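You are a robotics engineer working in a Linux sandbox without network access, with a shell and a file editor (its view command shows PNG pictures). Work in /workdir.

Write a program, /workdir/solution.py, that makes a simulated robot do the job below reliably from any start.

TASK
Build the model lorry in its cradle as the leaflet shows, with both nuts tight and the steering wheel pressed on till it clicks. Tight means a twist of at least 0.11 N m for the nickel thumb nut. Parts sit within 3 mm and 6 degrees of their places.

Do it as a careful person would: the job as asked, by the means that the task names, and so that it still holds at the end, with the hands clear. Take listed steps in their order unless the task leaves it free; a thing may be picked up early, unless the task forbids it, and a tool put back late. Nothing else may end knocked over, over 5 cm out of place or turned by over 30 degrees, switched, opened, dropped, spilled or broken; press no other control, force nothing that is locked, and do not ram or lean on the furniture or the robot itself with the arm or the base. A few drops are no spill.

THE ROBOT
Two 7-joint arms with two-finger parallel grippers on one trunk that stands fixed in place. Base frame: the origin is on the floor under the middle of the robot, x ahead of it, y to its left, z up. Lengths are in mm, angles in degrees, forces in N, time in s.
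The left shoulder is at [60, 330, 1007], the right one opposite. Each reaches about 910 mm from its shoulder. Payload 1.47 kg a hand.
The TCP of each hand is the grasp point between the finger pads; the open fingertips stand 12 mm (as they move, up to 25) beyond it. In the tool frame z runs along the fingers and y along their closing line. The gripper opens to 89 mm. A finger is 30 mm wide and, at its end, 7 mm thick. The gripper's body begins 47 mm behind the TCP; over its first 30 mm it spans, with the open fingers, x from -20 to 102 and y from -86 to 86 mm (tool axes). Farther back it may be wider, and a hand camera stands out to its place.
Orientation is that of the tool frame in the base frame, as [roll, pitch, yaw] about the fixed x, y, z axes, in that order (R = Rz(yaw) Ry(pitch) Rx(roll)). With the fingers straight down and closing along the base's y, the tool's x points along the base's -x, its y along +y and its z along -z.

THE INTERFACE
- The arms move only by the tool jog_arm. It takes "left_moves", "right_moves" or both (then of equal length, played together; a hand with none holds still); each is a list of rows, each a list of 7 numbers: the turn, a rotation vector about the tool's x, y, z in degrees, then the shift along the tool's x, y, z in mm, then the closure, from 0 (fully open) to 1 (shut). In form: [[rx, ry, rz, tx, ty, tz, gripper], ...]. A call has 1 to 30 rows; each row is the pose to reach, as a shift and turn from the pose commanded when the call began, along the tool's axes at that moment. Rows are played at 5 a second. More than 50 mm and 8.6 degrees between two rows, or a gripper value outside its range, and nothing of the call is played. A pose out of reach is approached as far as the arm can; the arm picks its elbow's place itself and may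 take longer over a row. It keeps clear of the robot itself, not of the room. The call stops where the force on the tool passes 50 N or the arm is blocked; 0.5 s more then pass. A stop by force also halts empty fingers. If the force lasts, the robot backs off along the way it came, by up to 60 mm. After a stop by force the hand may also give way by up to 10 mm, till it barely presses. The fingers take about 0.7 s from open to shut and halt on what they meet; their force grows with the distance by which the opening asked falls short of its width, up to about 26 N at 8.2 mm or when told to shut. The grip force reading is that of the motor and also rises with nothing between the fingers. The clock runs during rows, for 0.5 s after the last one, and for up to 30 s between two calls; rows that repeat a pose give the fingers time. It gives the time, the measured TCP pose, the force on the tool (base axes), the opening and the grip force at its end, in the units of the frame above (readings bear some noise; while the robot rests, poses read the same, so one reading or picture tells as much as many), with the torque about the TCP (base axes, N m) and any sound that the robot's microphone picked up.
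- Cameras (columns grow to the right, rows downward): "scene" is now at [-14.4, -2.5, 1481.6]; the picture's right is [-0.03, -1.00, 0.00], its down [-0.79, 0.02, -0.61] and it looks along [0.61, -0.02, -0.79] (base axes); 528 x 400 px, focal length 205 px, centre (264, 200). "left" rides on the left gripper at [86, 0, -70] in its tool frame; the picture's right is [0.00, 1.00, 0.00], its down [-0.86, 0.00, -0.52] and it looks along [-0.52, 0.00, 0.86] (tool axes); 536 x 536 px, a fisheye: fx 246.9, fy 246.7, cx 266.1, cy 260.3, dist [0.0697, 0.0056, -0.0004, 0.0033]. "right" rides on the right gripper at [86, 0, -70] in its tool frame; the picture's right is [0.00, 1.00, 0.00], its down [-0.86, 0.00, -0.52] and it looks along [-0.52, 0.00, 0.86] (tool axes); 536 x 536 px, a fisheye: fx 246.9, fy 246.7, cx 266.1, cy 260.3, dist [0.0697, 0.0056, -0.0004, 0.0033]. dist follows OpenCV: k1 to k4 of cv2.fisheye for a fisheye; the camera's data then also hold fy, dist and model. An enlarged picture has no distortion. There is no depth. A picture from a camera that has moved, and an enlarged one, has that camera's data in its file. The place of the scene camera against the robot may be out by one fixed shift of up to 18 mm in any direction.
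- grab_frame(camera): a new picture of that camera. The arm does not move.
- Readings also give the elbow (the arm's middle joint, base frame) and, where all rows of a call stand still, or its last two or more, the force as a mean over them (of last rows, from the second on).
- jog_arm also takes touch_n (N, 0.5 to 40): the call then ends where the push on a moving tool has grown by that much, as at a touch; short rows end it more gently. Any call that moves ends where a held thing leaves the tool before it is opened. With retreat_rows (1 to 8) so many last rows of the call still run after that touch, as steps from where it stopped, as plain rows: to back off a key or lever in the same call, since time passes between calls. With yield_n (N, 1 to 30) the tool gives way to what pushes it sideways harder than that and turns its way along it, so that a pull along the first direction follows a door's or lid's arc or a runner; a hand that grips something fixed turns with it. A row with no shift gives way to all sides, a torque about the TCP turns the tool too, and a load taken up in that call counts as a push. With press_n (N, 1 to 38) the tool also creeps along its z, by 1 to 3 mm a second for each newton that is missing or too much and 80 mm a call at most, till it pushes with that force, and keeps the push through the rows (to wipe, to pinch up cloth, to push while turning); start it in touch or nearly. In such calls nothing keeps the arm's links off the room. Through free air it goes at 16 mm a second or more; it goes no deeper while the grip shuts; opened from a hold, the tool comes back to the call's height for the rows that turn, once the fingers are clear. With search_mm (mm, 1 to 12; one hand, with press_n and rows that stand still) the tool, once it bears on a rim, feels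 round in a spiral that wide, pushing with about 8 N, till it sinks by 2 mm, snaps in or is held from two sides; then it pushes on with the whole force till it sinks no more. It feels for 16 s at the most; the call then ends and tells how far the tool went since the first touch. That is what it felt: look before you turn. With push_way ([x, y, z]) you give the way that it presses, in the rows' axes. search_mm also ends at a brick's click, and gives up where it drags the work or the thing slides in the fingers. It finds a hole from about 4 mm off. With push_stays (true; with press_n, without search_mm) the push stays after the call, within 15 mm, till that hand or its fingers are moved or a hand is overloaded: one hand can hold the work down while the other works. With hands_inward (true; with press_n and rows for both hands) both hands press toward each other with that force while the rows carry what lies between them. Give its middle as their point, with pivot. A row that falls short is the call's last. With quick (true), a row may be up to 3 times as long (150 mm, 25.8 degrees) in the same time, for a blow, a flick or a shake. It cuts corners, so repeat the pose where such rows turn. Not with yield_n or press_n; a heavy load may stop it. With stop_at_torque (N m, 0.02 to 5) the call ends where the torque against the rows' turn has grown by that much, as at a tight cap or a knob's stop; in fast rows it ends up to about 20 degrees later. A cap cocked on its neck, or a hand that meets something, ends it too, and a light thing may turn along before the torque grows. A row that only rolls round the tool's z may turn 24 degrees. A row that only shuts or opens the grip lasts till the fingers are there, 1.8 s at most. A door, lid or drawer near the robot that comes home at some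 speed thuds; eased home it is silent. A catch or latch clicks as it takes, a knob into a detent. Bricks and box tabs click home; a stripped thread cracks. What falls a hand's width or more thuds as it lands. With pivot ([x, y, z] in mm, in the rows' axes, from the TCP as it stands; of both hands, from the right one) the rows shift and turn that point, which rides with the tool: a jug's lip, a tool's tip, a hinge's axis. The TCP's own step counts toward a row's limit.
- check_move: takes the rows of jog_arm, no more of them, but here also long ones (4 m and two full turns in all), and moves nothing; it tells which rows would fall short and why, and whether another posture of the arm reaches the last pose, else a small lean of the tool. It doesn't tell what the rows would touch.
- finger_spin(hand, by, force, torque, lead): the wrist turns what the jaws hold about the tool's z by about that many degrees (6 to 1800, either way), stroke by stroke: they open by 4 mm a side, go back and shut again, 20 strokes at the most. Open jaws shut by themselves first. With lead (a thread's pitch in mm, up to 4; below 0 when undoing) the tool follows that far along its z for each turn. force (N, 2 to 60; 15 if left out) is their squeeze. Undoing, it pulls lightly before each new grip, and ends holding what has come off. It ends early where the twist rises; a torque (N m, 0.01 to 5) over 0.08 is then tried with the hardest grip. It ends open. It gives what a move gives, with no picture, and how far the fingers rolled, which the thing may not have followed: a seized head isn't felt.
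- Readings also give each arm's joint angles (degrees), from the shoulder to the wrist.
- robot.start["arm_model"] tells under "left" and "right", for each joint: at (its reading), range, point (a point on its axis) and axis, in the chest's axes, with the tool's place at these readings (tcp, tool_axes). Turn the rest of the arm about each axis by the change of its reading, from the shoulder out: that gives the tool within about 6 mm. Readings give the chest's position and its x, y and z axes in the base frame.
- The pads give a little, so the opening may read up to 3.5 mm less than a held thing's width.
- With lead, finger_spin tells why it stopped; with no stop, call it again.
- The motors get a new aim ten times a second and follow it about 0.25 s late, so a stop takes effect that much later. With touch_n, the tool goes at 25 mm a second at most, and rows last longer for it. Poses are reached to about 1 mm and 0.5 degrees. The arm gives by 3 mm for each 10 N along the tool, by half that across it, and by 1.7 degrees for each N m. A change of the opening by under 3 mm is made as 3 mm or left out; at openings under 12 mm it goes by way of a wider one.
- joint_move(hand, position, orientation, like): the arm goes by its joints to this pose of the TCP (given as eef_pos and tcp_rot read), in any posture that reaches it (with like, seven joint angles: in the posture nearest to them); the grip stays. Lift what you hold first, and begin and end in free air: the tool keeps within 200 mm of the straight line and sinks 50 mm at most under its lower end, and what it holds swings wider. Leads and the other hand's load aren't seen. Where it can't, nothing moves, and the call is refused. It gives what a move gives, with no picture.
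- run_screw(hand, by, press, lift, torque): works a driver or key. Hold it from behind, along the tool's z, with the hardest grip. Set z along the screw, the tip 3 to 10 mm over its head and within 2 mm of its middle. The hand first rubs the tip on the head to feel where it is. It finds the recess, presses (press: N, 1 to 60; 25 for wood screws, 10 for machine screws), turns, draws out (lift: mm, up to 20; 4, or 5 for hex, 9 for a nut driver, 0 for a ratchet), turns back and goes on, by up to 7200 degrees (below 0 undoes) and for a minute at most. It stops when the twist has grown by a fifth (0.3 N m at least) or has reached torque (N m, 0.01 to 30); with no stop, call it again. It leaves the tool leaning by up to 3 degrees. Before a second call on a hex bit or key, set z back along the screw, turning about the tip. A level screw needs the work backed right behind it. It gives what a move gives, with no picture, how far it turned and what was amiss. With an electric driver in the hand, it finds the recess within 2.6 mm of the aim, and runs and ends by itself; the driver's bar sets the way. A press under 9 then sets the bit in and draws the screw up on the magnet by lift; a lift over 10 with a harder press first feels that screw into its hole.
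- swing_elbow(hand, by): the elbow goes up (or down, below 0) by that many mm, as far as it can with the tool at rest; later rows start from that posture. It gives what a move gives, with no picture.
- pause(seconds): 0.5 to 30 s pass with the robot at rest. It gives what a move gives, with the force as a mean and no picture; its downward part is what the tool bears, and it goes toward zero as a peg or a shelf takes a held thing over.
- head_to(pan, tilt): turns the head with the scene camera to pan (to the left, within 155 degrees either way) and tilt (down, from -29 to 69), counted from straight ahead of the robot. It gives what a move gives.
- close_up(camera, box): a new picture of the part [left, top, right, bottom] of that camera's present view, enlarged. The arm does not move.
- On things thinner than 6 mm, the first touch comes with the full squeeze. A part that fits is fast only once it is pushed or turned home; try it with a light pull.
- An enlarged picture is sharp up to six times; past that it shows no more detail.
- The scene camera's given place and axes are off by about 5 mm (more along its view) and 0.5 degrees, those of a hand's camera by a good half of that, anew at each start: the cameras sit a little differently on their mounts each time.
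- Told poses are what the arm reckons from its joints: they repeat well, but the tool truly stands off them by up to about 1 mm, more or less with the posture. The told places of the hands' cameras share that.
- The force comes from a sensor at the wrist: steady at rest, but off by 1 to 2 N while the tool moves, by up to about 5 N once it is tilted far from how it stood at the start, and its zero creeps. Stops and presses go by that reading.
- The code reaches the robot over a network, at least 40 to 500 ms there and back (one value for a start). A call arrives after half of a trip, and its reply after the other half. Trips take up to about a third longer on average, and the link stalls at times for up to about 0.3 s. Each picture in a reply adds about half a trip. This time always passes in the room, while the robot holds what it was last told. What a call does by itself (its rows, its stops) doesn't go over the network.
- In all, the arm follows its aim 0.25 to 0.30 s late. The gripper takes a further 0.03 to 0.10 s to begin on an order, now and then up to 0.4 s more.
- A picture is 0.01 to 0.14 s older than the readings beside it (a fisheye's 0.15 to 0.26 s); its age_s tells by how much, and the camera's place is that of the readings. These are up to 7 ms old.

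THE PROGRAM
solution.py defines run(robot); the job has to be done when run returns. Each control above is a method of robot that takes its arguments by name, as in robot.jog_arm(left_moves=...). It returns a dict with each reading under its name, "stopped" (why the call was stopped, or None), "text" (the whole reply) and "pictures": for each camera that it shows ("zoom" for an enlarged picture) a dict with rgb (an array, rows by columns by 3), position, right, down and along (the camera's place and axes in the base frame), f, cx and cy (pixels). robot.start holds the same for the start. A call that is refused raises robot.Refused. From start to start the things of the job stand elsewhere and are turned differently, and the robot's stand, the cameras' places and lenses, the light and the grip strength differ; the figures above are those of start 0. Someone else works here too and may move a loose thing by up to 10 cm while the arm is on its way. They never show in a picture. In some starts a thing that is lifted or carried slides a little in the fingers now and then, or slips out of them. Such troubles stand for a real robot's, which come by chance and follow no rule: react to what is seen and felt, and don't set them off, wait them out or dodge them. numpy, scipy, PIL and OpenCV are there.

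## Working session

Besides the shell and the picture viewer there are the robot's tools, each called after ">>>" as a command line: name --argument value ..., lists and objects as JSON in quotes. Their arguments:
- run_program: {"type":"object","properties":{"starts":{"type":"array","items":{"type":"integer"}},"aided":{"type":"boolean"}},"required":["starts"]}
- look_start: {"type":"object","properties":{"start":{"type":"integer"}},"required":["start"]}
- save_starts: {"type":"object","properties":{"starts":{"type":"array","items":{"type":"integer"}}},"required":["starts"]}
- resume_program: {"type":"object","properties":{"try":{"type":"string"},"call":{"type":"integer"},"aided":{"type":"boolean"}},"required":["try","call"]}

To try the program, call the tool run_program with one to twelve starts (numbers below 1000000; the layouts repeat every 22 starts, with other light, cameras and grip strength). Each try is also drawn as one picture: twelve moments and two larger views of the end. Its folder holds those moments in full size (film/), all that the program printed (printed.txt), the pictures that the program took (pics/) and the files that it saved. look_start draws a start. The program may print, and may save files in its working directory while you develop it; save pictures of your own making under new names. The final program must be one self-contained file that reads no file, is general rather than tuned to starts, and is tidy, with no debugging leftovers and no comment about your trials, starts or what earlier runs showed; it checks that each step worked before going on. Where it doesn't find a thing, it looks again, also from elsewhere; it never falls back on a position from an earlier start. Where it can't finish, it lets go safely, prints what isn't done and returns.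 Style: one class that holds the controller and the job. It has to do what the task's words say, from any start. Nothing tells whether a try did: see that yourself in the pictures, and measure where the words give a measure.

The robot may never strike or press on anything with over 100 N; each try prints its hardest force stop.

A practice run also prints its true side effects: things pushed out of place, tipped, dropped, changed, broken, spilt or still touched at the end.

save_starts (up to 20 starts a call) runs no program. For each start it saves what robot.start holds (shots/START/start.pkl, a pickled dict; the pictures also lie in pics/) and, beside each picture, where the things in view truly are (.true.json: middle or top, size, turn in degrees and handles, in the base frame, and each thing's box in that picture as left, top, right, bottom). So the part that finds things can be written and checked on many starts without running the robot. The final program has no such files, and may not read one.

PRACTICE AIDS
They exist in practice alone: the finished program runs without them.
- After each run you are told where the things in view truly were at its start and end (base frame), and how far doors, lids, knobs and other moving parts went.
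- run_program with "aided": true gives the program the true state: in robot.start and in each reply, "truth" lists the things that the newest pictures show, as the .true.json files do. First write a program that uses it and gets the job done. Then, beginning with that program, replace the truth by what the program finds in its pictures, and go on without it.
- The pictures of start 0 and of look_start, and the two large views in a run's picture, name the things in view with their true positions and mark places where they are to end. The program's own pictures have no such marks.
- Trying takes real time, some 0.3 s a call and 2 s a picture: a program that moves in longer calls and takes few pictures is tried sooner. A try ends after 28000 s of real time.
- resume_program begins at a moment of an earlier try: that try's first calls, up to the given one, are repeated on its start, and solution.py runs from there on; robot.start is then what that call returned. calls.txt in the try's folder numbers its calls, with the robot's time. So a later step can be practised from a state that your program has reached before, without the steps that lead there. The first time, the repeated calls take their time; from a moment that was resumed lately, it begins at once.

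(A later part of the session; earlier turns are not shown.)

```bash
cd /workdir; cat src/1_geo.py src/2_parts.py
```

```text
import itertools
from types import SimpleNamespace

import cv2
import numpy as np
from scipy.optimize import least_squares
from scipy.spatial import ConvexHull, cKDTree
from scipy.spatial.transform import Rotation

AHEAD, LEFT, UP = np.eye(3)


# ---------------------------------------------------------------- poses and cameras

def wrap(angle, period=360.0):
    return (angle + period / 2) % period - period / 2


def pose(position=(0, 0, 0), turn=(0, 0, 0)):
    """A 4x4 pose from a position and a rotation vector in degrees."""
    T = np.eye(4)
    T[:3, :3] = Rotation.from_rotvec(turn, degrees=True).as_matrix()
    T[:3, 3] = position
    return T


def flat(x=0.0, y=0.0, z=0.0, yaw=0.0):
    return pose((x, y, z), (0, 0, yaw))


def inverse(T):
    return np.linalg.inv(T)


def moved(T, points):
    return np.asarray(points, float) @ T[:3, :3].T + T[:3, 3]


def yaw_of(T):
    return np.degrees(np.arctan2(T[1, 0], T[0, 0]))


def turn_of(T):
    return Rotation.from_matrix(T[:3, :3]).as_rotvec(degrees=True)


def nudged(T, step):
    """T shifted by step[:3] and turned about its own origin by step[3:], in its parent's axes."""
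    out = pose(turn=step[3:6]) @ T
    out[:3, 3] = T[:3, 3] + step[:3]
    return out


def project(view, points):
    """Pixels of points in a view (a picture with the 4x4 pose of its camera)."""
    x, y, z = moved(inverse(view.pose), points).T
    if view.dist is None:
        scale = 1 / np.maximum(z, 1e-3)
    else:
        radius = np.hypot(x, y) + 1e-9
        angle = np.arctan2(radius, z)
        scale = angle * np.polyval([*view.dist[::-1], 1], angle ** 2) / radius
    return np.stack([view.cx + view.fx * scale * x, view.cy + view.fy * scale * y], -1)


def on_level(view, pixels, z):
    """Where the rays through pixels of an undistorted view meet the level z."""
    u, v = np.atleast_2d(pixels).T
    rays = np.stack([(u - view.cx) / view.fx, (v - view.cy) / view.fy, np.ones_like(u)], -1) @ view.pose[:3, :3].T
    return view.pose[:3, 3] + rays * ((z - view.pose[2, 3]) / rays[:, 2])[:, None]


def seen_from(view, frame):
    """The same view with its camera given in another frame."""
    screens = [(shape, inverse(frame) @ T) for shape, T in view.screens]
    return SimpleNamespace(**{**vars(view), "pose": inverse(frame) @ view.pose, "screens": screens})


# ---------------------------------------------------------------- shapes

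def box(x0, x1, y0, y1, z0, z1):
    return np.array(list(itertools.product((x0, x1), (y0, y1), (z0, z1))), float)


def circle(x, y, z, radius, sides=24):
    angle = np.arange(sides) * 2 * np.pi / sides
    return np.stack([x + radius * np.cos(angle), y + radius * np.sin(angle), np.full(sides, float(z))], -1)


def oblong(x0, x1, y0, y1, z, corner=0.0):
    """A level rectangle, its corners cut off by the given length."""
    if not corner:
        return np.array([(x0, y0, z), (x1, y0, z), (x1, y1, z), (x0, y1, z)], float)
    c = corner
    outline = [(x0 + c, y0), (x1 - c, y0), (x1, y0 + c), (x1, y1 - c), (x1 - c, y1), (x0 + c, y1), (x0, y1 - c), (x0, y0 + c)]
    return np.array([(x, y, z) for x, y in outline], float)


def turned(x, y, *rings):
    """A round, upright solid through rings of (height, radius)."""
    return np.vstack([circle(x, y, z, radius) for z, radius in rings])


def axes(points, order):
    """Points that were drawn in the axes `order` (for instance 'xzy'), put into x, y, z."""
    return points[:, [order.index(name) for name in "xyz"]]


def mirrored(solids, *names):
    for name in names:
        solids = solids + [s * [-1 if axis == name else 1 for axis in "xyz"] for s in solids]
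    return solids


def planes_of(solid):
    equations = ConvexHull(solid).equations
    return equations[np.unique(equations.round(4), axis=0, return_index=True)[1]]


def skin_of(solid, faces, spacing=3.5):
    """Points of a lattice that lie just inside the surface of a convex solid."""
    ticks = [np.linspace(low, high, int((high - low) / spacing) + 2) for low, high in zip(solid.min(0), solid.max(0))]
    points = np.stack(np.meshgrid(*ticks), -1).reshape(-1, 3)
    height = (points @ faces[:, :3].T + faces[:, 3]).max(1)
    return points[(height < 0.05) & (height > -2)]


def make_shape(solids, marks=(), holes=(), spacing=1.0):
    """Sample the edges of convex solids, and of marks and holes given as (outline, face normal)."""
    lines, first = [], 0
    for solid in solids:
        hull = ConvexHull(solid)
        for face, neighbours in enumerate(hull.neighbors):
            for corner, other in enumerate(neighbours):
                a, b = hull.equations[face, :3], hull.equations[other, :3]
                if other > face and a @ b < 0.9999:
                    lines.append((*(np.delete(hull.simplices[face], corner) + first), a, b, 0.6 * (a @ b < 0.9)))
        first += len(solid)
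    for number, (outline, normal) in enumerate([*marks, *holes]):
        for i in range(len(outline)):
            j = (i + 1) % len(outline)
            inward = outline.mean(0) - (outline[i] + outline[j]) / 2
            if number < len(marks):
                lines.append((first + i, first + j, normal, normal, 1.0))
            else:
                lines.append((first + i, first + j, normal, inward / np.linalg.norm(inward), 0.3))
        first += len(outline)
    corners = np.vstack([*solids, *(outline for outline, _ in [*marks, *holes])])
    i, j, side_a, side_b, crease = (np.array(column) for column in zip(*lines))
    length = np.linalg.norm(corners[j] - corners[i], axis=1)
    count = np.ceil(length / spacing).astype(int)
    line = np.repeat(np.arange(len(lines)), count)
    share = np.concatenate([(np.arange(n) + 0.5) / n for n in count])[:, None]
    points = corners[i[line]] * (1 - share) + corners[j[line]] * share
    planes = [planes_of(solid) for solid in solids]
    keep = np.ones(len(points), bool)
    for near, far in ((side_a, side_b), (side_b, side_a)):
        across = near[line] - far[line] * (near[line] * far[line]).sum(1, keepdims=True)
        beyond = points + 0.2 * across / (np.linalg.norm(across, axis=1, keepdims=True) + 1e-9) - 0.05 * far[line]
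        for faces in planes:
            keep &= ~((beyond @ faces[:, :3].T + faces[:, 3] < 0).all(1) & (i[line] < sum(map(len, solids))))
    line = line[keep]
    return SimpleNamespace(
        solids=solids, planes=planes, corners=np.vstack(solids), points=points[keep],
        along=(corners[j] - corners[i])[line] / length[line, None], side_a=side_a[line], side_b=side_b[line],
        crease=crease[line], span=(length / count / spacing)[line],
        cloud=np.vstack([points[keep], *map(skin_of, solids, planes)]))


def merged(members):
    """One shape from several, given as (shape, pose)."""
    solids = [moved(T, solid) for shape, T in members for solid in shape.solids]
    whole = SimpleNamespace(solids=solids, corners=np.vstack(solids),
                            planes=[faces @ inverse(T) for shape, T in members for faces in shape.planes],
                            points=np.vstack([moved(T, shape.points) for shape, T in members]))
    for name in ("along", "side_a", "side_b"):
        setattr(whole, name, np.vstack([getattr(shape, name) @ T[:3, :3].T for shape, T in members]))
    for name in ("crease", "span"):
        setattr(whole, name, np.concatenate([getattr(shape, name) for shape, _ in members]))
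    return whole


def hidden(points, eye, screens):
    """Which points are hidden from the eye by the screens, given as (shape, pose)."""
    out = np.zeros(len(points), bool)
    for shape, T in screens:
        local, origin = moved(inverse(T), points), moved(inverse(T), eye)
        rays = origin - local
        rays /= np.linalg.norm(rays, axis=1, keepdims=True)
        for solid, faces in zip(shape.solids, shape.planes):
            middle = solid.mean(0)
            near = np.flatnonzero(~out & (np.linalg.norm(np.cross(middle - local, rays), axis=1)
                                          < np.linalg.norm(solid - middle, axis=1).max()))
            height = local[near] @ faces[:, :3].T + faces[:, 3] + 0.05
            slope = rays[near] @ faces[:, :3].T
            reach = -height / np.where(np.abs(slope) < 1e-9, 1e-9, slope)
            enter = np.where(slope <= -1e-9, reach, 0).max(1, initial=0.3)
            out[near] = enter < np.where(slope > -1e-9, reach, 1e9).min(1, initial=1e9)
    return out


# ---------------------------------------------------------------- fitting shapes to pictures

def visible_edges(shape, T, view, screens=(), most=900):
    """The edge samples of a shape that a view shows: points, pixels, normals (pixels per mm), weights."""
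    eye = view.pose[:3, 3]
    towards = moved(inverse(T), eye) - shape.points
    front_a, front_b = (shape.side_a * towards).sum(1) > 0, (shape.side_b * towards).sum(1) > 0
    weight = np.where(front_a != front_b, 1.0, front_a * shape.crease) * shape.span
    index = np.flatnonzero(weight > 0)
    points = moved(T, shape.points[index])
    pixels = project(view, points)
    inside = ((pixels > 3) & (pixels < np.array(view.rgb.shape[1::-1]) - 4)).all(1)
    index, points, pixels = index[inside], points[inside], pixels[inside]
    keep = np.flatnonzero(~hidden(points, eye, [(shape, T), *screens, *view.screens]))
    keep = keep[np.linspace(0, len(keep) - 1, min(len(keep), most)).astype(int)]
    index, points, pixels = index[keep], points[keep], pixels[keep]
    across = np.cross(shape.along[index] @ T[:3, :3].T, points - eye)
    length = np.linalg.norm(across, axis=1) + 1e-9
    across /= length[:, None]
    tangent = project(view, points + 0.01 * shape.along[index] @ T[:3, :3].T) - pixels
    tangent /= np.linalg.norm(tangent, axis=1, keepdims=True) + 1e-12
    normal = tangent[:, ::-1] * [1, -1]
    normal *= ((project(view, points + 0.01 * across) - pixels) * normal).sum(1, keepdims=True) * 100
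    weight = weight[index] * length / np.linalg.norm(points - eye, axis=1)
    return SimpleNamespace(points=points, pixels=pixels, across=across, normal=normal, weight=weight, index=index)


def edge_strength(view, edges, offsets):
    """Colour contrast (0 to 1) across each edge sample at the given offsets in mm."""
    if not len(edges.points):
        return np.zeros((0, len(offsets)), np.float32)
    pitch = (offsets[1] - offsets[0]) * np.median(np.linalg.norm(edges.normal, axis=1))
    blur = max(0.8, 0.7 * pitch)
    image = cv2.GaussianBlur(view.rgb.astype(np.float32), (0, 0), blur)
    unit = edges.normal / (np.linalg.norm(edges.normal, axis=1, keepdims=True) + 1e-9)
    spots = edges.pixels[:, None] + offsets[:, None] * edges.normal[:, None]

    def sample(shift):
        maps = [(spots + (shift * unit + side * unit[:, ::-1] * [1, -1])[:, None]).astype(np.float32)
                for side in (-2 * blur, 0, 2 * blur)]
        return sum(cv2.remap(image, m, None, cv2.INTER_LINEAR, borderMode=cv2.BORDER_REPLICATE) for m in maps) / 3

    ahead, behind = sample(blur), sample(-blur)
    step, level = ahead - behind, (ahead + behind) / 2 + 12
    brightness = level.mean(2, keepdims=True)
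    shade = step.mean(2, keepdims=True) / brightness
    tint = (step - shade * level) / brightness
    contrast = shade[..., 0] ** 2 + 3 * (tint ** 2).sum(2)
    return np.sqrt(contrast)


def edge_rows(shape, T, views, screens, offsets, most=900):
    """Contrast profiles of all visible samples, their weights and how they move with the pose."""
    found = [visible_edges(shape, T, view, screens, most) for view in views]
    contrast = np.vstack([edge_strength(view, edges, offsets) for view, edges in zip(views, found)])
    across = np.vstack([edges.across for edges in found])
    lever = np.vstack([edges.points for edges in found]) - T[:3, 3]
    slopes = np.hstack([across, np.radians(np.cross(lever, across))])
    return contrast, np.concatenate([edges.weight for edges in found]), slopes, found


def saturated(contrast):
    return contrast ** 2 / (contrast ** 2 + 0.1 ** 2)


def search(shape, T, views, reach, screens=(), pitch=0.5):
    """The best pose on a grid round T; reach gives the half range of each of the six freedoms."""
    radius = np.linalg.norm(shape.corners - shape.corners.mean(0), axis=1).max()
    unit = np.repeat([1.0, np.radians(radius)], 3)
    counts = np.round(np.asarray(reach) * unit / pitch).astype(int)
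    grid = np.array(list(itertools.product(*(range(-n, n + 1) for n in counts)))) * pitch / unit
    half = int(np.linalg.norm(counts[:3]) + counts[3:].sum()) + 3
    contrast, weight, slopes, _ = edge_rows(shape, T, views, screens, np.arange(-half, half + 1) * pitch, 400)
    if len(weight) < 8:
        return T, 0.0
    gain = saturated(contrast)
    gain = (gain - 0.7 * cv2.blur(gain, (7, 1))) * weight[:, None] / weight.sum()
    rows = (np.arange(len(weight)) * gain.shape[1])[:, None]
    scores = np.concatenate([
        gain.ravel()[rows + np.clip(np.rint(slopes @ part.T / pitch).astype(int) + half, 0, 2 * half)].sum(0)
        for part in np.array_split(grid, len(grid) // 2000 + 1)])
    return nudged(T, grid[scores.argmax()]), scores.max()


def peaks_of(contrast, offsets):
    """Sub-sample places of the profiles' maxima and their worth (0 where there is no maximum)."""
    left, middle, right = contrast[:, :-2], contrast[:, 1:-1], contrast[:, 2:]
    top = (middle > left) & (middle >= right)
    shift = np.where(top, (left - right) / np.minimum(2 * (left - 2 * middle + right), -1e-9), 0)
    return offsets[1:-1] + shift * (offsets[1] - offsets[0]), top * saturated(middle)


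def nearest_peaks(places, worth, expected, width):
    merit = worth * np.exp(-0.5 * ((places - expected[:, None]) / width) ** 2)
    best = merit.argmax(1)
    rows = np.arange(len(best))
    return places[rows, best], merit[rows, best]


def refine(shape, T, views, freedom, screens=(), grain=0.12):
    """Settle T on the picture's edges; freedom is how far each of the six may be off. Gives pose and score."""
    freedom, offsets = np.asarray(freedom, float), np.arange(-16, 17) * grain
    total, score = np.zeros(6), 0.0
    for widths in ((6, 5, 4, 3), (3, 2.5, 2, 2, 2)):
        contrast, weight, slopes, _ = edge_rows(shape, T, views, screens, offsets)
        if len(weight) < 8:
            return T, 0.0
        places, worth = peaks_of(contrast, offsets)
        step = np.zeros(6)
        for width in np.repeat(widths, 2):
            target, merit = nearest_peaks(places, worth, slopes @ step, width * grain)
            trust = weight * merit / (6 * grain) ** 2
            stiff = 1 / (freedom + 1e-6) ** 2
            step = np.linalg.solve(slopes.T * trust @ slopes + np.diag(stiff), slopes.T @ (trust * target) - stiff * total)
        T, total, score = nudged(T, step), total + step, np.average(merit, weights=weight)
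    return T, score


# ---------------------------------------------------------------- the kit
# Each thing has its origin in the middle of its underside; x points to the lorry's front.

AXLES = (68, -26, -69)
STUDS = (-22, -74)
PITCH = 12.7
THREAD = 0.8


def pin(x, y, z, height, radius=2.0):
    return turned(x, y, (z, radius), (z + height - 2.2, radius), (z + height, radius - 1))


def side_holes(places, half_width):
    return [(axes(circle(x, z, side * half_width, 2, 12), "xzy"), side * LEFT) for x, z in places for side in (-1, 1)]


def gabled(length, width, eaves, ridge_width, ridge):
    return [np.vstack([box(-length, length, -width, width, 0, eaves),
                       oblong(-length, length, -ridge_width, ridge_width, ridge)])]


def cradle_shape():
    base = np.vstack([oblong(-108, 108, -52, 52, 0, 2.5), oblong(-108, 108, -52, 52, 7.5, 2.5),
                      oblong(-105.6, 105.6, -49.6, 49.6, 10, 1.6)])
    chocks = mirrored([np.vstack([oblong(11, 20, 25, 44, 10), oblong(15, 20, 25, 44, 16)])], "x", "y")
    solids = [base, *mirrored([box(108, 123, -9, 9, 0, 4)], "x"), *(s + x * AHEAD for s in chocks for x in AXLES)]
    return make_shape(solids, marks=[(oblong(0, 44, 37, 49, 10), UP)], spacing=1.5)


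def holder_shape():
    blocks = [box(-16, 16, y - 4.6, y + 4.6, 4, 11.7) for y in (-54, -18, 18, 54)]
    return make_shape([box(-54.2, 54.2, -71.8, 71.8, 0, 4), *blocks], spacing=1.5)


def wheel_set_shape():
    wheel = [turned(0, 0, (26, 16.5), (28.3, 18.85), (34.7, 18.85), (37, 16.5)), turned(0, 0, (23, 4), (26, 4))]
    solids = [*mirrored(wheel, "z"), turned(0, 0, (-23, 2), (23, 2))]
    return make_shape([axes(solid, "xzy") + 19 * UP for solid in solids])


def chassis_shape():
    solids = [box(-101, 101, -22, 22, 9, 23), turned(38, 0, (23, 3.5), (45, 3.5)), pin(38, 0, 45, 9),
              *(pin(x, 0, 23, 19, 2.5) for x in STUDS), pin(60, 0, 23, 9), pin(80, 0, 23, 9),
              *mirrored([pin(19, 9, 23, 9), pin(95, 10, 23, 9)], "y")]
    holes = [(circle(PITCH * i, PITCH * j, 23, 2, 12), UP)
             for i in range(-7, 8) for j in (-1, 0, 1) if j or i not in (-6, -2, 3, 5, 6)]
    return make_shape(solids, holes=holes + side_holes([(PITCH * i, 15.3) for i in range(-7, 8)], 22))


def bed_shape():
    post = [box(47.7, 55, 21.7, 29, 10, 26)]
    for inset in (0, 5):
        post += [box(43.1, 47.7, 28.5 - inset, 28.8 - inset, 10, 26), box(54.5 - inset, 54.8 - inset, 17.1, 21.7, 10, 26)]
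    holes = [(circle(PITCH * i, PITCH * j, 10, 2, 12), UP) for i in range(-3, 4) for j in (-1, 1)]
    holes += [(circle(x, 0, 10, 2.7, 12), UP) for x in (-26, 26)]
    return make_shape([box(-55, 55, -29, 29, 8.5, 10), *mirrored(post, "x", "y")], holes=holes)


def nut_shape():
    holes = [(circle(0, 0, 10, 2.85, 16), UP), (circle(0, 0, 0, 2.85, 16), -UP)]
    return make_shape([turned(0, 0, (0, 9.7), (10, 9.7))], holes=holes, spacing=0.5)


def board_shape(length, columns):
    plate = axes(np.vstack([oblong(-length, length, 0, 28, y, 1) for y in (-0.9, 0.9)]), "xzy")
    places = [(PITCH * i, 14 + PITCH * j) for i in range(-columns, columns + 1) for j in (-0.5, 0.5)]
    return make_shape([plate], holes=side_holes(places, 0.9), spacing=0.7)


def seat_shape():
    cushion = np.vstack([oblong(-6, 6, -16, 16, z, 2) for z in (0, 12.7)])
    back = np.vstack([oblong(-6, -2, -16, 16, 12.7, 1), oblong(-6, -2, -16, 16, 26, 1), oblong(-5, -3, -15, 15, 27)])
    holes = [(circle(0, y, z, 2.3, 16), normal) for y in (-9, 9) for z, normal in ((12.7, UP), (0, -UP))]
    return make_shape([cushion, back], holes=holes, spacing=0.6)


def bonnet_shape():
    slits = [(axes(oblong(x - 0.63, x + 0.63, 7.8, 19.9, 16 * side), "xzy"), side * LEFT)
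             for x in range(-12, 13, 4) for side in (-1, 1)]
    return make_shape(gabled(19, 16, 23.7, 8, 31), marks=slits, spacing=0.8)


def radiator_shape():
    slits = [(axes(oblong(y - 0.83, y + 0.83, 3.9, 25.9, 5 * side), "yzx"), side * AHEAD)
             for y in np.arange(-13.5, 14, 3) for side in (-1, 1)]
    return make_shape([*gabled(5, 18, 27.9, 9, 35), turned(0, 0, (35, 2.6), (38.2, 2.6))], marks=slits, spacing=0.8)


def steering_wheel_shape():
    solids = [turned(0, 0, (6.7, 9.5), (8.1, 9.5), (9, 8.75)), turned(0, 0, (0, 4.2), (6.7, 4.2))]
    return make_shape(solids, holes=[(circle(0, 0, 9, 7.4), UP), (circle(0, 0, 9, 2.5, 16), UP)], spacing=0.5)


def cab_shape():
    side = [box(-20, 20, 22.7, 24, 0, 32.2), box(-20, 20, 22.7, 24, 53, 58), *mirrored([box(15, 20, 22.7, 24, 32.2, 53)], "x")]
    end = [box(18.7, 20, -22.7, 22.7, 6, 39), box(18.7, 20, -22.7, 22.7, 53, 58), *mirrored([box(18.7, 20, 18, 22.7, 39, 53)], "y")]
    return make_shape(mirrored(side, "y") + mirrored(end, "x"), holes=side_holes([(PITCH * i, 16.3) for i in (-1, 0, 1)], 24))


def roof_shape():
    lid = np.vstack([oblong(-22, 22, -26, 26, 8, 2.1), oblong(-22, 22, -26, 26, 12.15, 2.1), oblong(-20.2, 20.2, -24.2, 24.2, 14, 0.8)])
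    return make_shape([lid, box(-18.6, 18.6, -22.6, 22.6, 2, 8)], spacing=0.8)


def turns(axis, angles, height=0.0):
    """Poses that turn a thing about an axis through the point at that height over its origin."""
    return np.array([flat(z=height) @ pose(turn=angle * axis) @ flat(z=-height) for angle in angles])


def combined(first, second):
    return (first[:, None] @ second).reshape(-1, 4, 4)


def make_kind(name, shape, colour, count=1, alike=(0,), widths=()):
    """alike: the turns about z that leave it as it was; widths: (yaw of the closing line, width) of its holds."""
    return SimpleNamespace(name=name, shape=shape, colour=colour, count=count, alike=turns(UP, alike),
                           period=360 / len(alike), widths=widths, holds=None, size=np.linalg.norm(np.ptp(shape.corners, axis=0)),
                           middle=np.array([0, 0, np.mean([shape.solids[0][:, 2].min(), shape.solids[0][:, 2].max()])]))


HALF_TURN, ANY_TURN = (0, 180), range(0, 360, 15)
CRADLE = make_kind("cradle", cradle_shape(), "wood")
HOLDER = make_kind("board holder", holder_shape(), "wood", alike=HALF_TURN)
WHEEL_SET = make_kind("wheel set", wheel_set_shape(), "black", 3, HALF_TURN, [(0, 4)])
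CHASSIS = make_kind("chassis", chassis_shape(), "purple", widths=[(90, 44)])
BED = make_kind("load bed", bed_shape(), "cream", 1, HALF_TURN, [(90, 58)])
NUT = make_kind("nut", nut_shape(), "nickel", 2, ANY_TURN, [(90, 19.4)])
END_BOARD = make_kind("end board", board_shape(20.7, 1), "purple", 2, HALF_TURN, [(90, 1.8), (0, 41.4)])
SIDE_BOARD = make_kind("side board", board_shape(46.6, 3), "purple", 2, HALF_TURN, [(90, 1.8)])
SEAT = make_kind("seat", seat_shape(), "red", widths=[(90, 32), (0, 12)])
BONNET = make_kind("bonnet", bonnet_shape(), "teal", 1, HALF_TURN, [(90, 32), (0, 38)])
RADIATOR = make_kind("radiator", radiator_shape(), "brass", 1, HALF_TURN, [(90, 36), (0, 10)])
STEERING_WHEEL = make_kind("steering wheel", steering_wheel_shape(), "black", 1, ANY_TURN, [(90, 19)])
CAB = make_kind("cab", cab_shape(), "cream", 1, HALF_TURN, [(90, 48), (0, 40)])
ROOF = make_kind("roof", roof_shape(), "teal", 1, HALF_TURN, [(90, 52), (0, 44)])
WHEEL_SET.alike = combined(WHEEL_SET.alike, turns(LEFT, (0, -15, 15, -30, 30), 19))
LOOSE = (HOLDER, WHEEL_SET, CHASSIS, BED, NUT, SEAT, BONNET, RADIATOR, STEERING_WHEEL, CAB, ROOF)
BOARDS = (END_BOARD, SIDE_BOARD)
BOARDS_IN_HOLDER = ((SIDE_BOARD, -54), (SIDE_BOARD, -18), (END_BOARD, 18), (END_BOARD, 54))


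def make_step(kind, guides, seats, entry, rest=0.0):
    """seats: its places in the first guide's frame; entry, rest: how far above them it engages, and stands till fastened."""
    return SimpleNamespace(kind=kind, guides=guides, seats=seats, entry=entry, rest=rest)


FRONT = (CHASSIS, BED, SEAT, BONNET, RADIATOR, STEERING_WHEEL)
LEAFLET = (
    make_step(WHEEL_SET, (CRADLE,), [flat(x, 0, 10) for x in AXLES], 7),
    make_step(CHASSIS, (CRADLE, WHEEL_SET), [flat(0, 0, 22)], 10),
    make_step(BED, FRONT, [flat(-48, 0, 23)], 19),
    make_step(NUT, (BED,), [flat(x, 0, 10) for x in (-26, 26)], 10, rest=5.3),
    make_step(END_BOARD, (BED,), [flat(x, 0, 10, 90) for x in (-52.15, 52.15)], 16),
    make_step(SIDE_BOARD, (BED,), [flat(0, y, 10) for y in (-26.2, 26.2)], 16),
    make_step(SEAT, FRONT, [flat(19, 0, 23)], 9),
    make_step(BONNET, FRONT, [flat(70, 0, 23)], 9),
    make_step(RADIATOR, FRONT, [flat(95, 0, 23)], 31),
    make_step(STEERING_WHEEL, FRONT, [flat(38, 0, 45)], 9, rest=2),
    make_step(CAB, FRONT, [flat(29.9, 0, 17)], 31),
    make_step(ROOF, (CAB,), [flat(0, 0, 50)], 8),
)
```

```bash
cd /workdir; cat src/3_see.py src/4_plan.py
```

```text
# ---------------------------------------------------------------- finding things in pictures

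def lattice(xs, ys, z):
    return np.stack([*np.meshgrid(xs, ys), np.full((len(ys), len(xs)), float(z))], -1)


def sampled(view, image, points):
    """The values of an image that belongs to a view, at a 2-D array of points; 0 outside the picture."""
    pixels = project(view, points.reshape(-1, 3)).reshape(*points.shape[:2], 2)
    return cv2.remap(image, pixels.astype(np.float32), None, cv2.INTER_LINEAR)


def oblong_mask(half_length, half_width, yaw, size):
    x, y = moved(flat(yaw=-yaw), lattice(*[np.arange(-size, size + 1)] * 2, 0))[..., :2].transpose(2, 0, 1)
    return (np.clip(half_length - abs(x) + 0.5, 0, 1) * np.clip(half_width - abs(y) + 0.5, 0, 1)).astype(np.float32)


def spot_cradle(views, below):
    """The likeliest pose of a wooden oblong of the cradle's size on a green top, some way under a height."""
    xs, ys, best, found = np.arange(100, 1000, 5), np.arange(-800, 800, 5), 0, None
    evidence = []
    for view in views:
        hue, saturation, value = cv2.split(cv2.cvtColor(view.rgb, cv2.COLOR_RGB2HSV))
        wood = (hue > 8) & (hue < 26) & (saturation > 70) & (value > 90)
        green = (hue > 45) & (hue < 90) & (saturation > 35) & (value > 40)
        evidence.append(wood.astype(np.float32) - green)
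    for z in below - np.arange(150, 480, 15):
        plan = sum(sampled(view, image, lattice(xs, ys, z)) for view, image in zip(views, evidence))
        for yaw in range(0, 180, 6):
            inside = oblong_mask(108 / 5, 52 / 5, yaw, 28)
            ring = oblong_mask(120 / 5, 64 / 5, yaw, 28) - inside
            _, score, _, (i, j) = cv2.minMaxLoc(cv2.filter2D(plan, -1, inside / inside.sum() - ring / ring.sum()))
            if score > best:
                best, found = score, flat(xs[i], ys[j], z - 10, yaw)
    return found


# Bounds of (red / green, blue / green, brightness), as logarithms of their ratios to the table top's.
COLOURS = {
    "black": ((0.10, 0.03, -3.0), (0.35, 0.25, -0.25)),
    "purple": ((0.26, 0.22, -3.0), (0.70, 0.80, 3.0)),
    "red": ((0.45, -0.10, -3.0), (2.50, 0.25, 3.0)),
    "wood": ((0.30, -0.60, -3.0), (0.70, 0.05, 3.0)),
    "brass": ((0.10, -0.90, -3.0), (0.50, -0.16, 3.0)),
    "cream": ((0.13, -0.17, -0.8), (0.33, 0.22, 3.0)),
    "teal": ((-1.0, 0.07, -3.0), (0.04, 0.26, 3.0)),
    "nickel": ((0.12, 0.07, -0.2), (0.32, 0.27, 3.0)),
}


def disc(diameter):
    return cv2.getStructuringElement(cv2.MORPH_ELLIPSE, (int(diameter) | 1,) * 2)


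def tints_of(view):
    """Each pixel's colour against the table top's, and the mask of the bare top."""
    hue, saturation, value = cv2.split(cv2.cvtColor(view.rgb, cv2.COLOR_RGB2HSV))
    green = (hue > 50) & (hue < 82) & (saturation > 30) & (value > 40)
    logs = np.log(cv2.blur(view.rgb.astype(np.float32), (3, 3)) + 15)
    red, middle, blue = cv2.split(logs - np.median(logs[green] if green.any() else logs[0], axis=0))
    tints = cv2.merge([red - middle, blue - middle, (red + middle + blue) / 3])
    greyness = np.clip(0.77 * tints[..., 0] + 0.64 * tints[..., 1], -0.06, 0.07)
    return tints, np.hypot(tints[..., 0] - 0.77 * greyness, tints[..., 1] - 0.64 * greyness) < 0.06


def silhouette(view, shape, T, corner=(0, 0), size=None):
    """The mask of a shape in a view, or in a window of it."""
    mask = np.zeros(view.rgb.shape[:2] if size is None else size, np.uint8)
    for solid in shape.solids:
        pixels = np.rint((project(view, moved(T, solid)) - corner) * 8).astype(np.int32)
        cv2.fillConvexPoly(mask, cv2.convexHull(pixels), 1, shift=3)
    return mask


def outline_match(view, evidence, shape, T, reach):
    """How well the shape's silhouette fits the evidence, and its pose, shifted by up to `reach` mm to fit best."""
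    middle = moved(T, shape.corners.mean(0))
    scale = view.fx / ((middle - view.pose[:3, 3]) @ view.pose[:3, 2])
    pixels, margin, slack = project(view, moved(T, shape.corners)), int(4 * scale) + 1, int(reach * scale)
    corner = pixels.min(0).astype(int) - margin
    size = pixels.max(0).astype(int) + margin - corner + 2
    inside = silhouette(view, shape, T, corner, size[::-1])
    ring = cv2.dilate(inside, disc(2 * margin)) - inside
    template = inside / max(inside.sum(), 1) - ring / max(ring.sum(), 1)
    window = cv2.warpAffine(evidence, np.c_[np.eye(2), slack - corner], tuple(size + 2 * slack), borderValue=0.25)
    _, score, _, place = cv2.minMaxLoc(cv2.matchTemplate(window, template.astype(np.float32), cv2.TM_CCORR))
    return score, flat(*(on_level(view, project(view, [middle]) + place - slack, middle[2])[0] - middle)) @ T


def make_thing(kind, T, score=1.0):
    return SimpleNamespace(kind=kind, pose=T, score=score, seat=None, done=False, home=None)


def sightings(view, kinds, level):
    """All that looks like one of the kinds standing on the table: things with a pose and a score."""
    tints, bare = tints_of(view)
    scale = view.fx / (view.pose[2, 3] - level)
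    small = cv2.resize(cv2.medianBlur((~bare).astype(np.uint8), 5), None, fx=0.25, fy=0.25, interpolation=cv2.INTER_NEAREST)
    bulky = cv2.resize(cv2.morphologyEx(small, cv2.MORPH_OPEN, disc(150 * scale / 4)), bare.shape[::-1])
    found = []
    for kind in kinds:
        colour = cv2.inRange(tints, *COLOURS[kind.colour]) // 255
        evidence = (0.5 * colour + 0.5 * ~bare).astype(np.float32)
        seeds = cv2.morphologyEx(cv2.medianBlur(colour, 3) * (1 - bulky), cv2.MORPH_CLOSE, disc(4 * scale))
        _, _, stats, centres = cv2.connectedComponentsWithStats(seeds)
        extent = np.ptp(kind.shape.corners, axis=0)
        radius = np.hypot(*extent[:2]) / 2
        for area, centre in zip(stats[1:, cv2.CC_STAT_AREA] / scale ** 2, centres[1:]):
            if not 0.05 * extent[0] * extent[1] < area < 40 * radius ** 2:
                continue
            x, y, _ = on_level(view, centre, level + extent[2] / 2)[0]
            yaws = np.arange(0, kind.period, np.clip(300 / radius, 6, 15))
            matches = sorted((outline_match(view, evidence, kind.shape, flat(x, y, level, yaw), radius + 4) for yaw in yaws),
                             key=lambda match: -match[0])
            others = [m for m in matches if abs(wrap(yaw_of(m[1]) - yaw_of(matches[0][1]), kind.period)) > 60]
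            for match, T in matches[:1] + others[:1]:
                if match > max(0.35, 0.8 * matches[0][0]):
                    _, T = outline_match(view, evidence, kind.shape, T, 6)
                    T, _ = search(kind.shape, T, [view], (3, 3, 0, 0, 0, 8 * (kind.period > 90)), pitch=0.8)
                    T, score = refine(kind.shape, T, [view], (2, 2, 0, 0, 0, 4), grain=0.4)
                    match, _ = outline_match(view, evidence, kind.shape, T, 0)
                    found.append(make_thing(kind, T, match * (score + 0.3)))
    return found


def overlap(one, other):
    """The share of the smaller one's footprint that two things have in common."""
    hulls = [cv2.convexHull(moved(thing.pose, thing.kind.shape.corners)[:, :2].astype(np.float32)) for thing in (one, other)]
    return cv2.intersectConvexConvex(*hulls)[0] / min(map(cv2.contourArea, hulls))


def lay_of_the_table(views, things, middle, cell=8):
    """Points that bound whatever stands on the table besides the things, and points well inside its free top."""
    xs, ys = (np.arange(-700, 701, cell) + middle[i] for i in (0, 1))
    bare = [cv2.morphologyEx(tints_of(view)[1].astype(np.uint8), cv2.MORPH_OPEN, disc(7)) for view in views]
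    known = [np.max([silhouette(view, thing.kind.shape, thing.pose) for thing in things], axis=0) for view in views]
    explained = [a | cv2.dilate(b, disc(11 if view.dist is None else 5)) for a, b, view in zip(bare, known, views)]

    def shown(masks, z):
        points = lattice(xs, ys, z)
        return np.max([sampled(view, 255 * mask, points) > 250 for view, mask in zip(views, masks)], axis=0).astype(np.uint8)

    _, labels = cv2.connectedComponents(cv2.morphologyEx(shown(bare, middle[2]), cv2.MORPH_OPEN, disc(3)))
    main = np.argwhere(labels == np.bincount(labels[labels > 0]).argmax())[:, ::-1].astype(np.float32)
    table = cv2.fillConvexPoly(np.zeros(labels.shape, np.uint8), np.rint(cv2.boxPoints(cv2.minAreaRect(main))).astype(np.int32), 1)
    standing = cv2.morphologyEx(cv2.erode(table, disc(5)) * (1 - shown(explained, middle[2])), cv2.MORPH_OPEN, disc(3))
    free = lattice(xs, ys, middle[2])[cv2.erode(table * (1 - standing), disc(11)) > 0]
    points = []
    for z in middle[2] + np.arange(cell, 330, cell):
        above = standing * (1 - shown(explained, z))
        points.append(lattice(xs, ys, z)[standing > cv2.erode(above, disc(3))])
        standing = above
    return np.vstack(points), free


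# ---------------------------------------------------------------- hands and holds

HANDS = ("left", "right")
FULL_OPENING = 89.0
CAMERA_MOUNT = pose((86.3, 0, -70.2), (0, -31.13, 0)) @ flat(yaw=90)


def tool_pose(position, yaw, lean=0.0, side=0.0):
    """The tool pointing down with its camera side towards yaw; lean swings the fingertips that way."""
    T = flat(*position)
    T[:3, :3] = Rotation.from_euler("xyz", (180 + side, -lean, yaw), degrees=True).as_matrix()
    return T


def angles_of(tool):
    roll, pitch, yaw = Rotation.from_matrix(tool[:3, :3]).as_euler("xyz", degrees=True)
    return np.array([yaw, -pitch, wrap(roll - 180)])


def heading(vector):
    return np.degrees(np.arctan2(vector[..., 1], vector[..., 0]))


def gap_between(one, other):
    """The distance and the angle between two poses."""
    return np.linalg.norm(one[:3, 3] - other[:3, 3]), np.linalg.norm(turn_of(one @ inverse(other)))


def between(start, end, step=45.0, turn=7.5):
    """Poses along the straight way from start to end, no farther apart than step and turn."""
    shift, spin = end[:3, 3] - start[:3, 3], turn_of(end @ inverse(start))
    count = int(max(np.linalg.norm(shift) / step, np.linalg.norm(spin) / turn)) + 1
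    return [nudged(start, np.r_[shift, spin] * i / count) for i in range(1, count + 1)]


def stretch_of(shoulder, tools):
    """How far the wrist is from the shoulder for tool poses; the straight arm gives 649."""
    offset = tools[..., :3, 3] - 247 * tools[..., :3, 2] - shoulder
    along = (offset * tools[..., :3, 2]).sum(-1)
    return np.hypot(along, np.sqrt((offset ** 2).sum(-1) - along ** 2) - 76)


def strain_of(shoulder, tools):
    """How awkward tool poses are for an arm; infinite where it cannot take them and lift from them."""
    stretch = np.maximum(stretch_of(shoulder, tools), stretch_of(shoulder - 45 * UP, tools))
    wrist = tools[..., :3, 3] - 247 * tools[..., :3, 2] - shoulder
    near = np.minimum(*(np.linalg.norm(v[..., :2], axis=-1) for v in (wrist, tools[..., :3, 3] - shoulder)))
    roll = abs(wrap(heading(tools[..., :3, 0]) - heading(wrist)))
    tilt = np.degrees(np.arccos(np.clip(-tools[..., 2, 2], -1, 1)))
    strain = tilt / 12 + (np.maximum(stretch - 600, 0) + np.maximum(roll - 115, 0) + np.maximum(280 - near, 0) / 2) / 25
    return np.where((stretch < 642) & (near > 210) & (roll < 160) & (tilt < 76), strain, np.inf)


def tip_of(opening):
    """How far the fingertips stand beyond the TCP."""
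    return np.interp(opening, (0, 8, 22, 36, 49, 62, 75, 89), (24.5, 25.4, 25.4, 24.7, 23.3, 21, 17.4, 12))


def opening_for(width):
    return max(width + 8, 13)


def hand_boxes(inner, outer):
    """Boxes (x0, x1, y0, y1, z0, z1) round the hand's half on +y, for jaws between two openings. Fingers first."""
    tip = tip_of(inner)
    fingers = [(-15, 15, inner / 2, outer / 2 + thick, tip_of(outer) - high, tip - low)
               for low, high, thick in ((0, 17, 7), (17, 39, 11.5), (39, 50, 16), (50, 60, 30))]
    return np.array([*fingers, (-22, 22, 0, 68 + 0.23 * outer, -115, tip - 60), (-24, 108, 0, 28, -120, -44),
                     (-46, 46, 0, 55, -170, -70), (-55, 55, 0, 55, -310, -170)])


def hand_screen(opening):
    """The parts of the hand that can hide things from its camera."""
    solids = mirrored([box(*bounds) for bounds in hand_boxes(opening + 0.4, opening + 0.4)[:4]], "y")
    solids += [box(-16, 16, -80, 80, -70, tip_of(opening) - 60), box(-38, 38, -50, 50, -120, -47)]
    return SimpleNamespace(solids=solids, planes=[planes_of(solid) for solid in solids])


def gaps_to(tools, boxes, points):
    """The distances of points from the hand's boxes; either the tool poses or the points may be many."""
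    local = np.einsum("...i,...ij->...j", points - tools[..., :3, 3], tools[..., :3, :3])[..., None, :]
    local[..., 1] = abs(local[..., 1])
    gaps = np.maximum(np.maximum(boxes[:, ::2] - local, local - boxes[:, 1::2]), 0)
    return np.sqrt(np.einsum("...i,...i", gaps, gaps).min(-1))


def nearest_to(tool, boxes, cloud):
    """The distance from the hand's boxes to the nearest of the points, up to 20, and that point."""
    local = (cloud - tool[:3, 3]) @ tool[:3, :3]
    local[:, 1] = abs(local[:, 1])
    near = cloud[((local > boxes[:, ::2].min(0) - 20) & (local < boxes[:, 1::2].max(0) + 20)).all(1)]
    gaps = gaps_to(tool, boxes, near)
    return (min(gaps.min(), 20), near[gaps.argmin()]) if len(near) else (20, None)


def clearance(tool, boxes, cloud):
    return nearest_to(tool, boxes, cloud)[0]


def lowest_of(tools, boxes):
    """The height of the boxes' lowest corner for tool poses."""
    corners = np.vstack([box(x0, x1, -y1, y1, z0, z1) for x0, x1, _, y1, z0, z1 in boxes])
    return (tools[..., 2, :3] @ corners.T).min(-1) + tools[..., 2, 3]


def thinned(cloud, middle):
    """Fewer points, the more so the farther they are from the middle; the highest of each cell stays."""
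    cloud = cloud[np.argsort(-cloud[:, 2])]
    cell = 2.0 ** np.searchsorted((45, 70, 130), np.linalg.norm(cloud[:, :2] - middle[:2], axis=1))
    keys = np.floor(cloud / cell[:, None] / (1.3, 1.3, 3)) @ (1, 4096, 4096 ** 2) + cell * 4096 ** 3
    return cloud[np.unique(keys, return_index=True)[1]]


def holds_of(kind, yaw, width):
    """Tool poses in the thing's frame that pinch it across a width, and how poor a hold each of them is."""
    cloud, across = kind.shape.cloud, flat(yaw=yaw)[:3, 0]
    face = cloud[abs(cloud @ across - width / 2) < 0.35]
    face = face[np.unique(np.round(face / 2), axis=0, return_index=True)[1]]
    poses, costs = [], []
    for camera_side, lean in itertools.product((yaw - 90, yaw + 90), range(-180, 180, 10)):
        T = tool_pose((0, 0, 0), camera_side, lean)
        spots, middle = face @ T[:3, [0, 2]], kind.middle @ T[:3, [0, 2]]
        tips = lattice(middle[0] + np.arange(-30, 31, 2), np.arange(spots[:, 1].min() + 2, spots[:, 1].max() + 7), 0)
        tips = tips.reshape(-1, 3)[:, :2]
        depth, aside = tips[:, 1:] - spots[:, 1], tips[:, :1] - spots[:, 0]
        inset = np.minimum(np.minimum(depth, 35 - depth), 15 - abs(aside))
        good = inset.max(1) > 2
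        tips, inset = tips[good], inset[good]
        share = (inset > 0) / (inset > 0).sum(1, keepdims=True)
        centre = share @ spots
        spread = np.sqrt(np.maximum(share @ (spots ** 2).sum(1) - (centre ** 2).sum(1), 0))
        lever = abs((centre - middle) @ (flat(yaw=camera_side)[:3, 0] @ T[:3, [0, 2]]))
        costs.append(0.6 * np.maximum(7 - inset.max(1), 0) + lever / 12 + 6 / (1 + spread)
                     + abs(tips[:, 0] - centre[:, 0]) / 15 + np.maximum(tips[:, 1] - centre[:, 1] - 10, 0) / 30)
        poses.append(np.repeat([T], len(tips), axis=0))
        poses[-1][:, :3, 3] = (tips - (0, tip_of(width))) @ T[:3, [0, 2]].T
    poses, costs = np.concatenate(poses), np.concatenate(costs)
    return poses[costs < costs.min() + 5], costs[costs < costs.min() + 5]


def cheapest(costs, sides, limit):
    """The hold whose cost, with the strain and crowding on each side, is least and under the limit.

    A side is (tool poses by hold and choice, strains, room so far, boxes, cloud). Each point found to be
    in the way of one candidate is tried on all the others. Gives the cost, the hold and its choices.
    """
    while True:
        burdens = [np.where(room > 1.4, strains + np.maximum(6 / np.maximum(room, 1) - 0.5, 0), np.inf)
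                   for _, strains, room, _, _ in sides]
        totals = costs + sum(burden.min(1) for burden in burdens)
        hold = totals.argmin()
        if totals[hold] >= limit:
            return None
        choices, settled = [burden[hold].argmin() for burden in burdens], True
        for (tools, _, room, boxes, cloud), choice, burden in zip(sides, choices, burdens):
            gap, point = nearest_to(tools[hold, choice], boxes, cloud)
            if gap < 0.97 * min(room[hold, choice], 12):
                alive = (totals - burden.min(1).clip(max=1e6))[:, None] + burden < limit
                room[alive] = np.minimum(room[alive], gaps_to(tools[alive], boxes, point))
                settled = False
        if settled:
            return totals[hold], hold, choices
```

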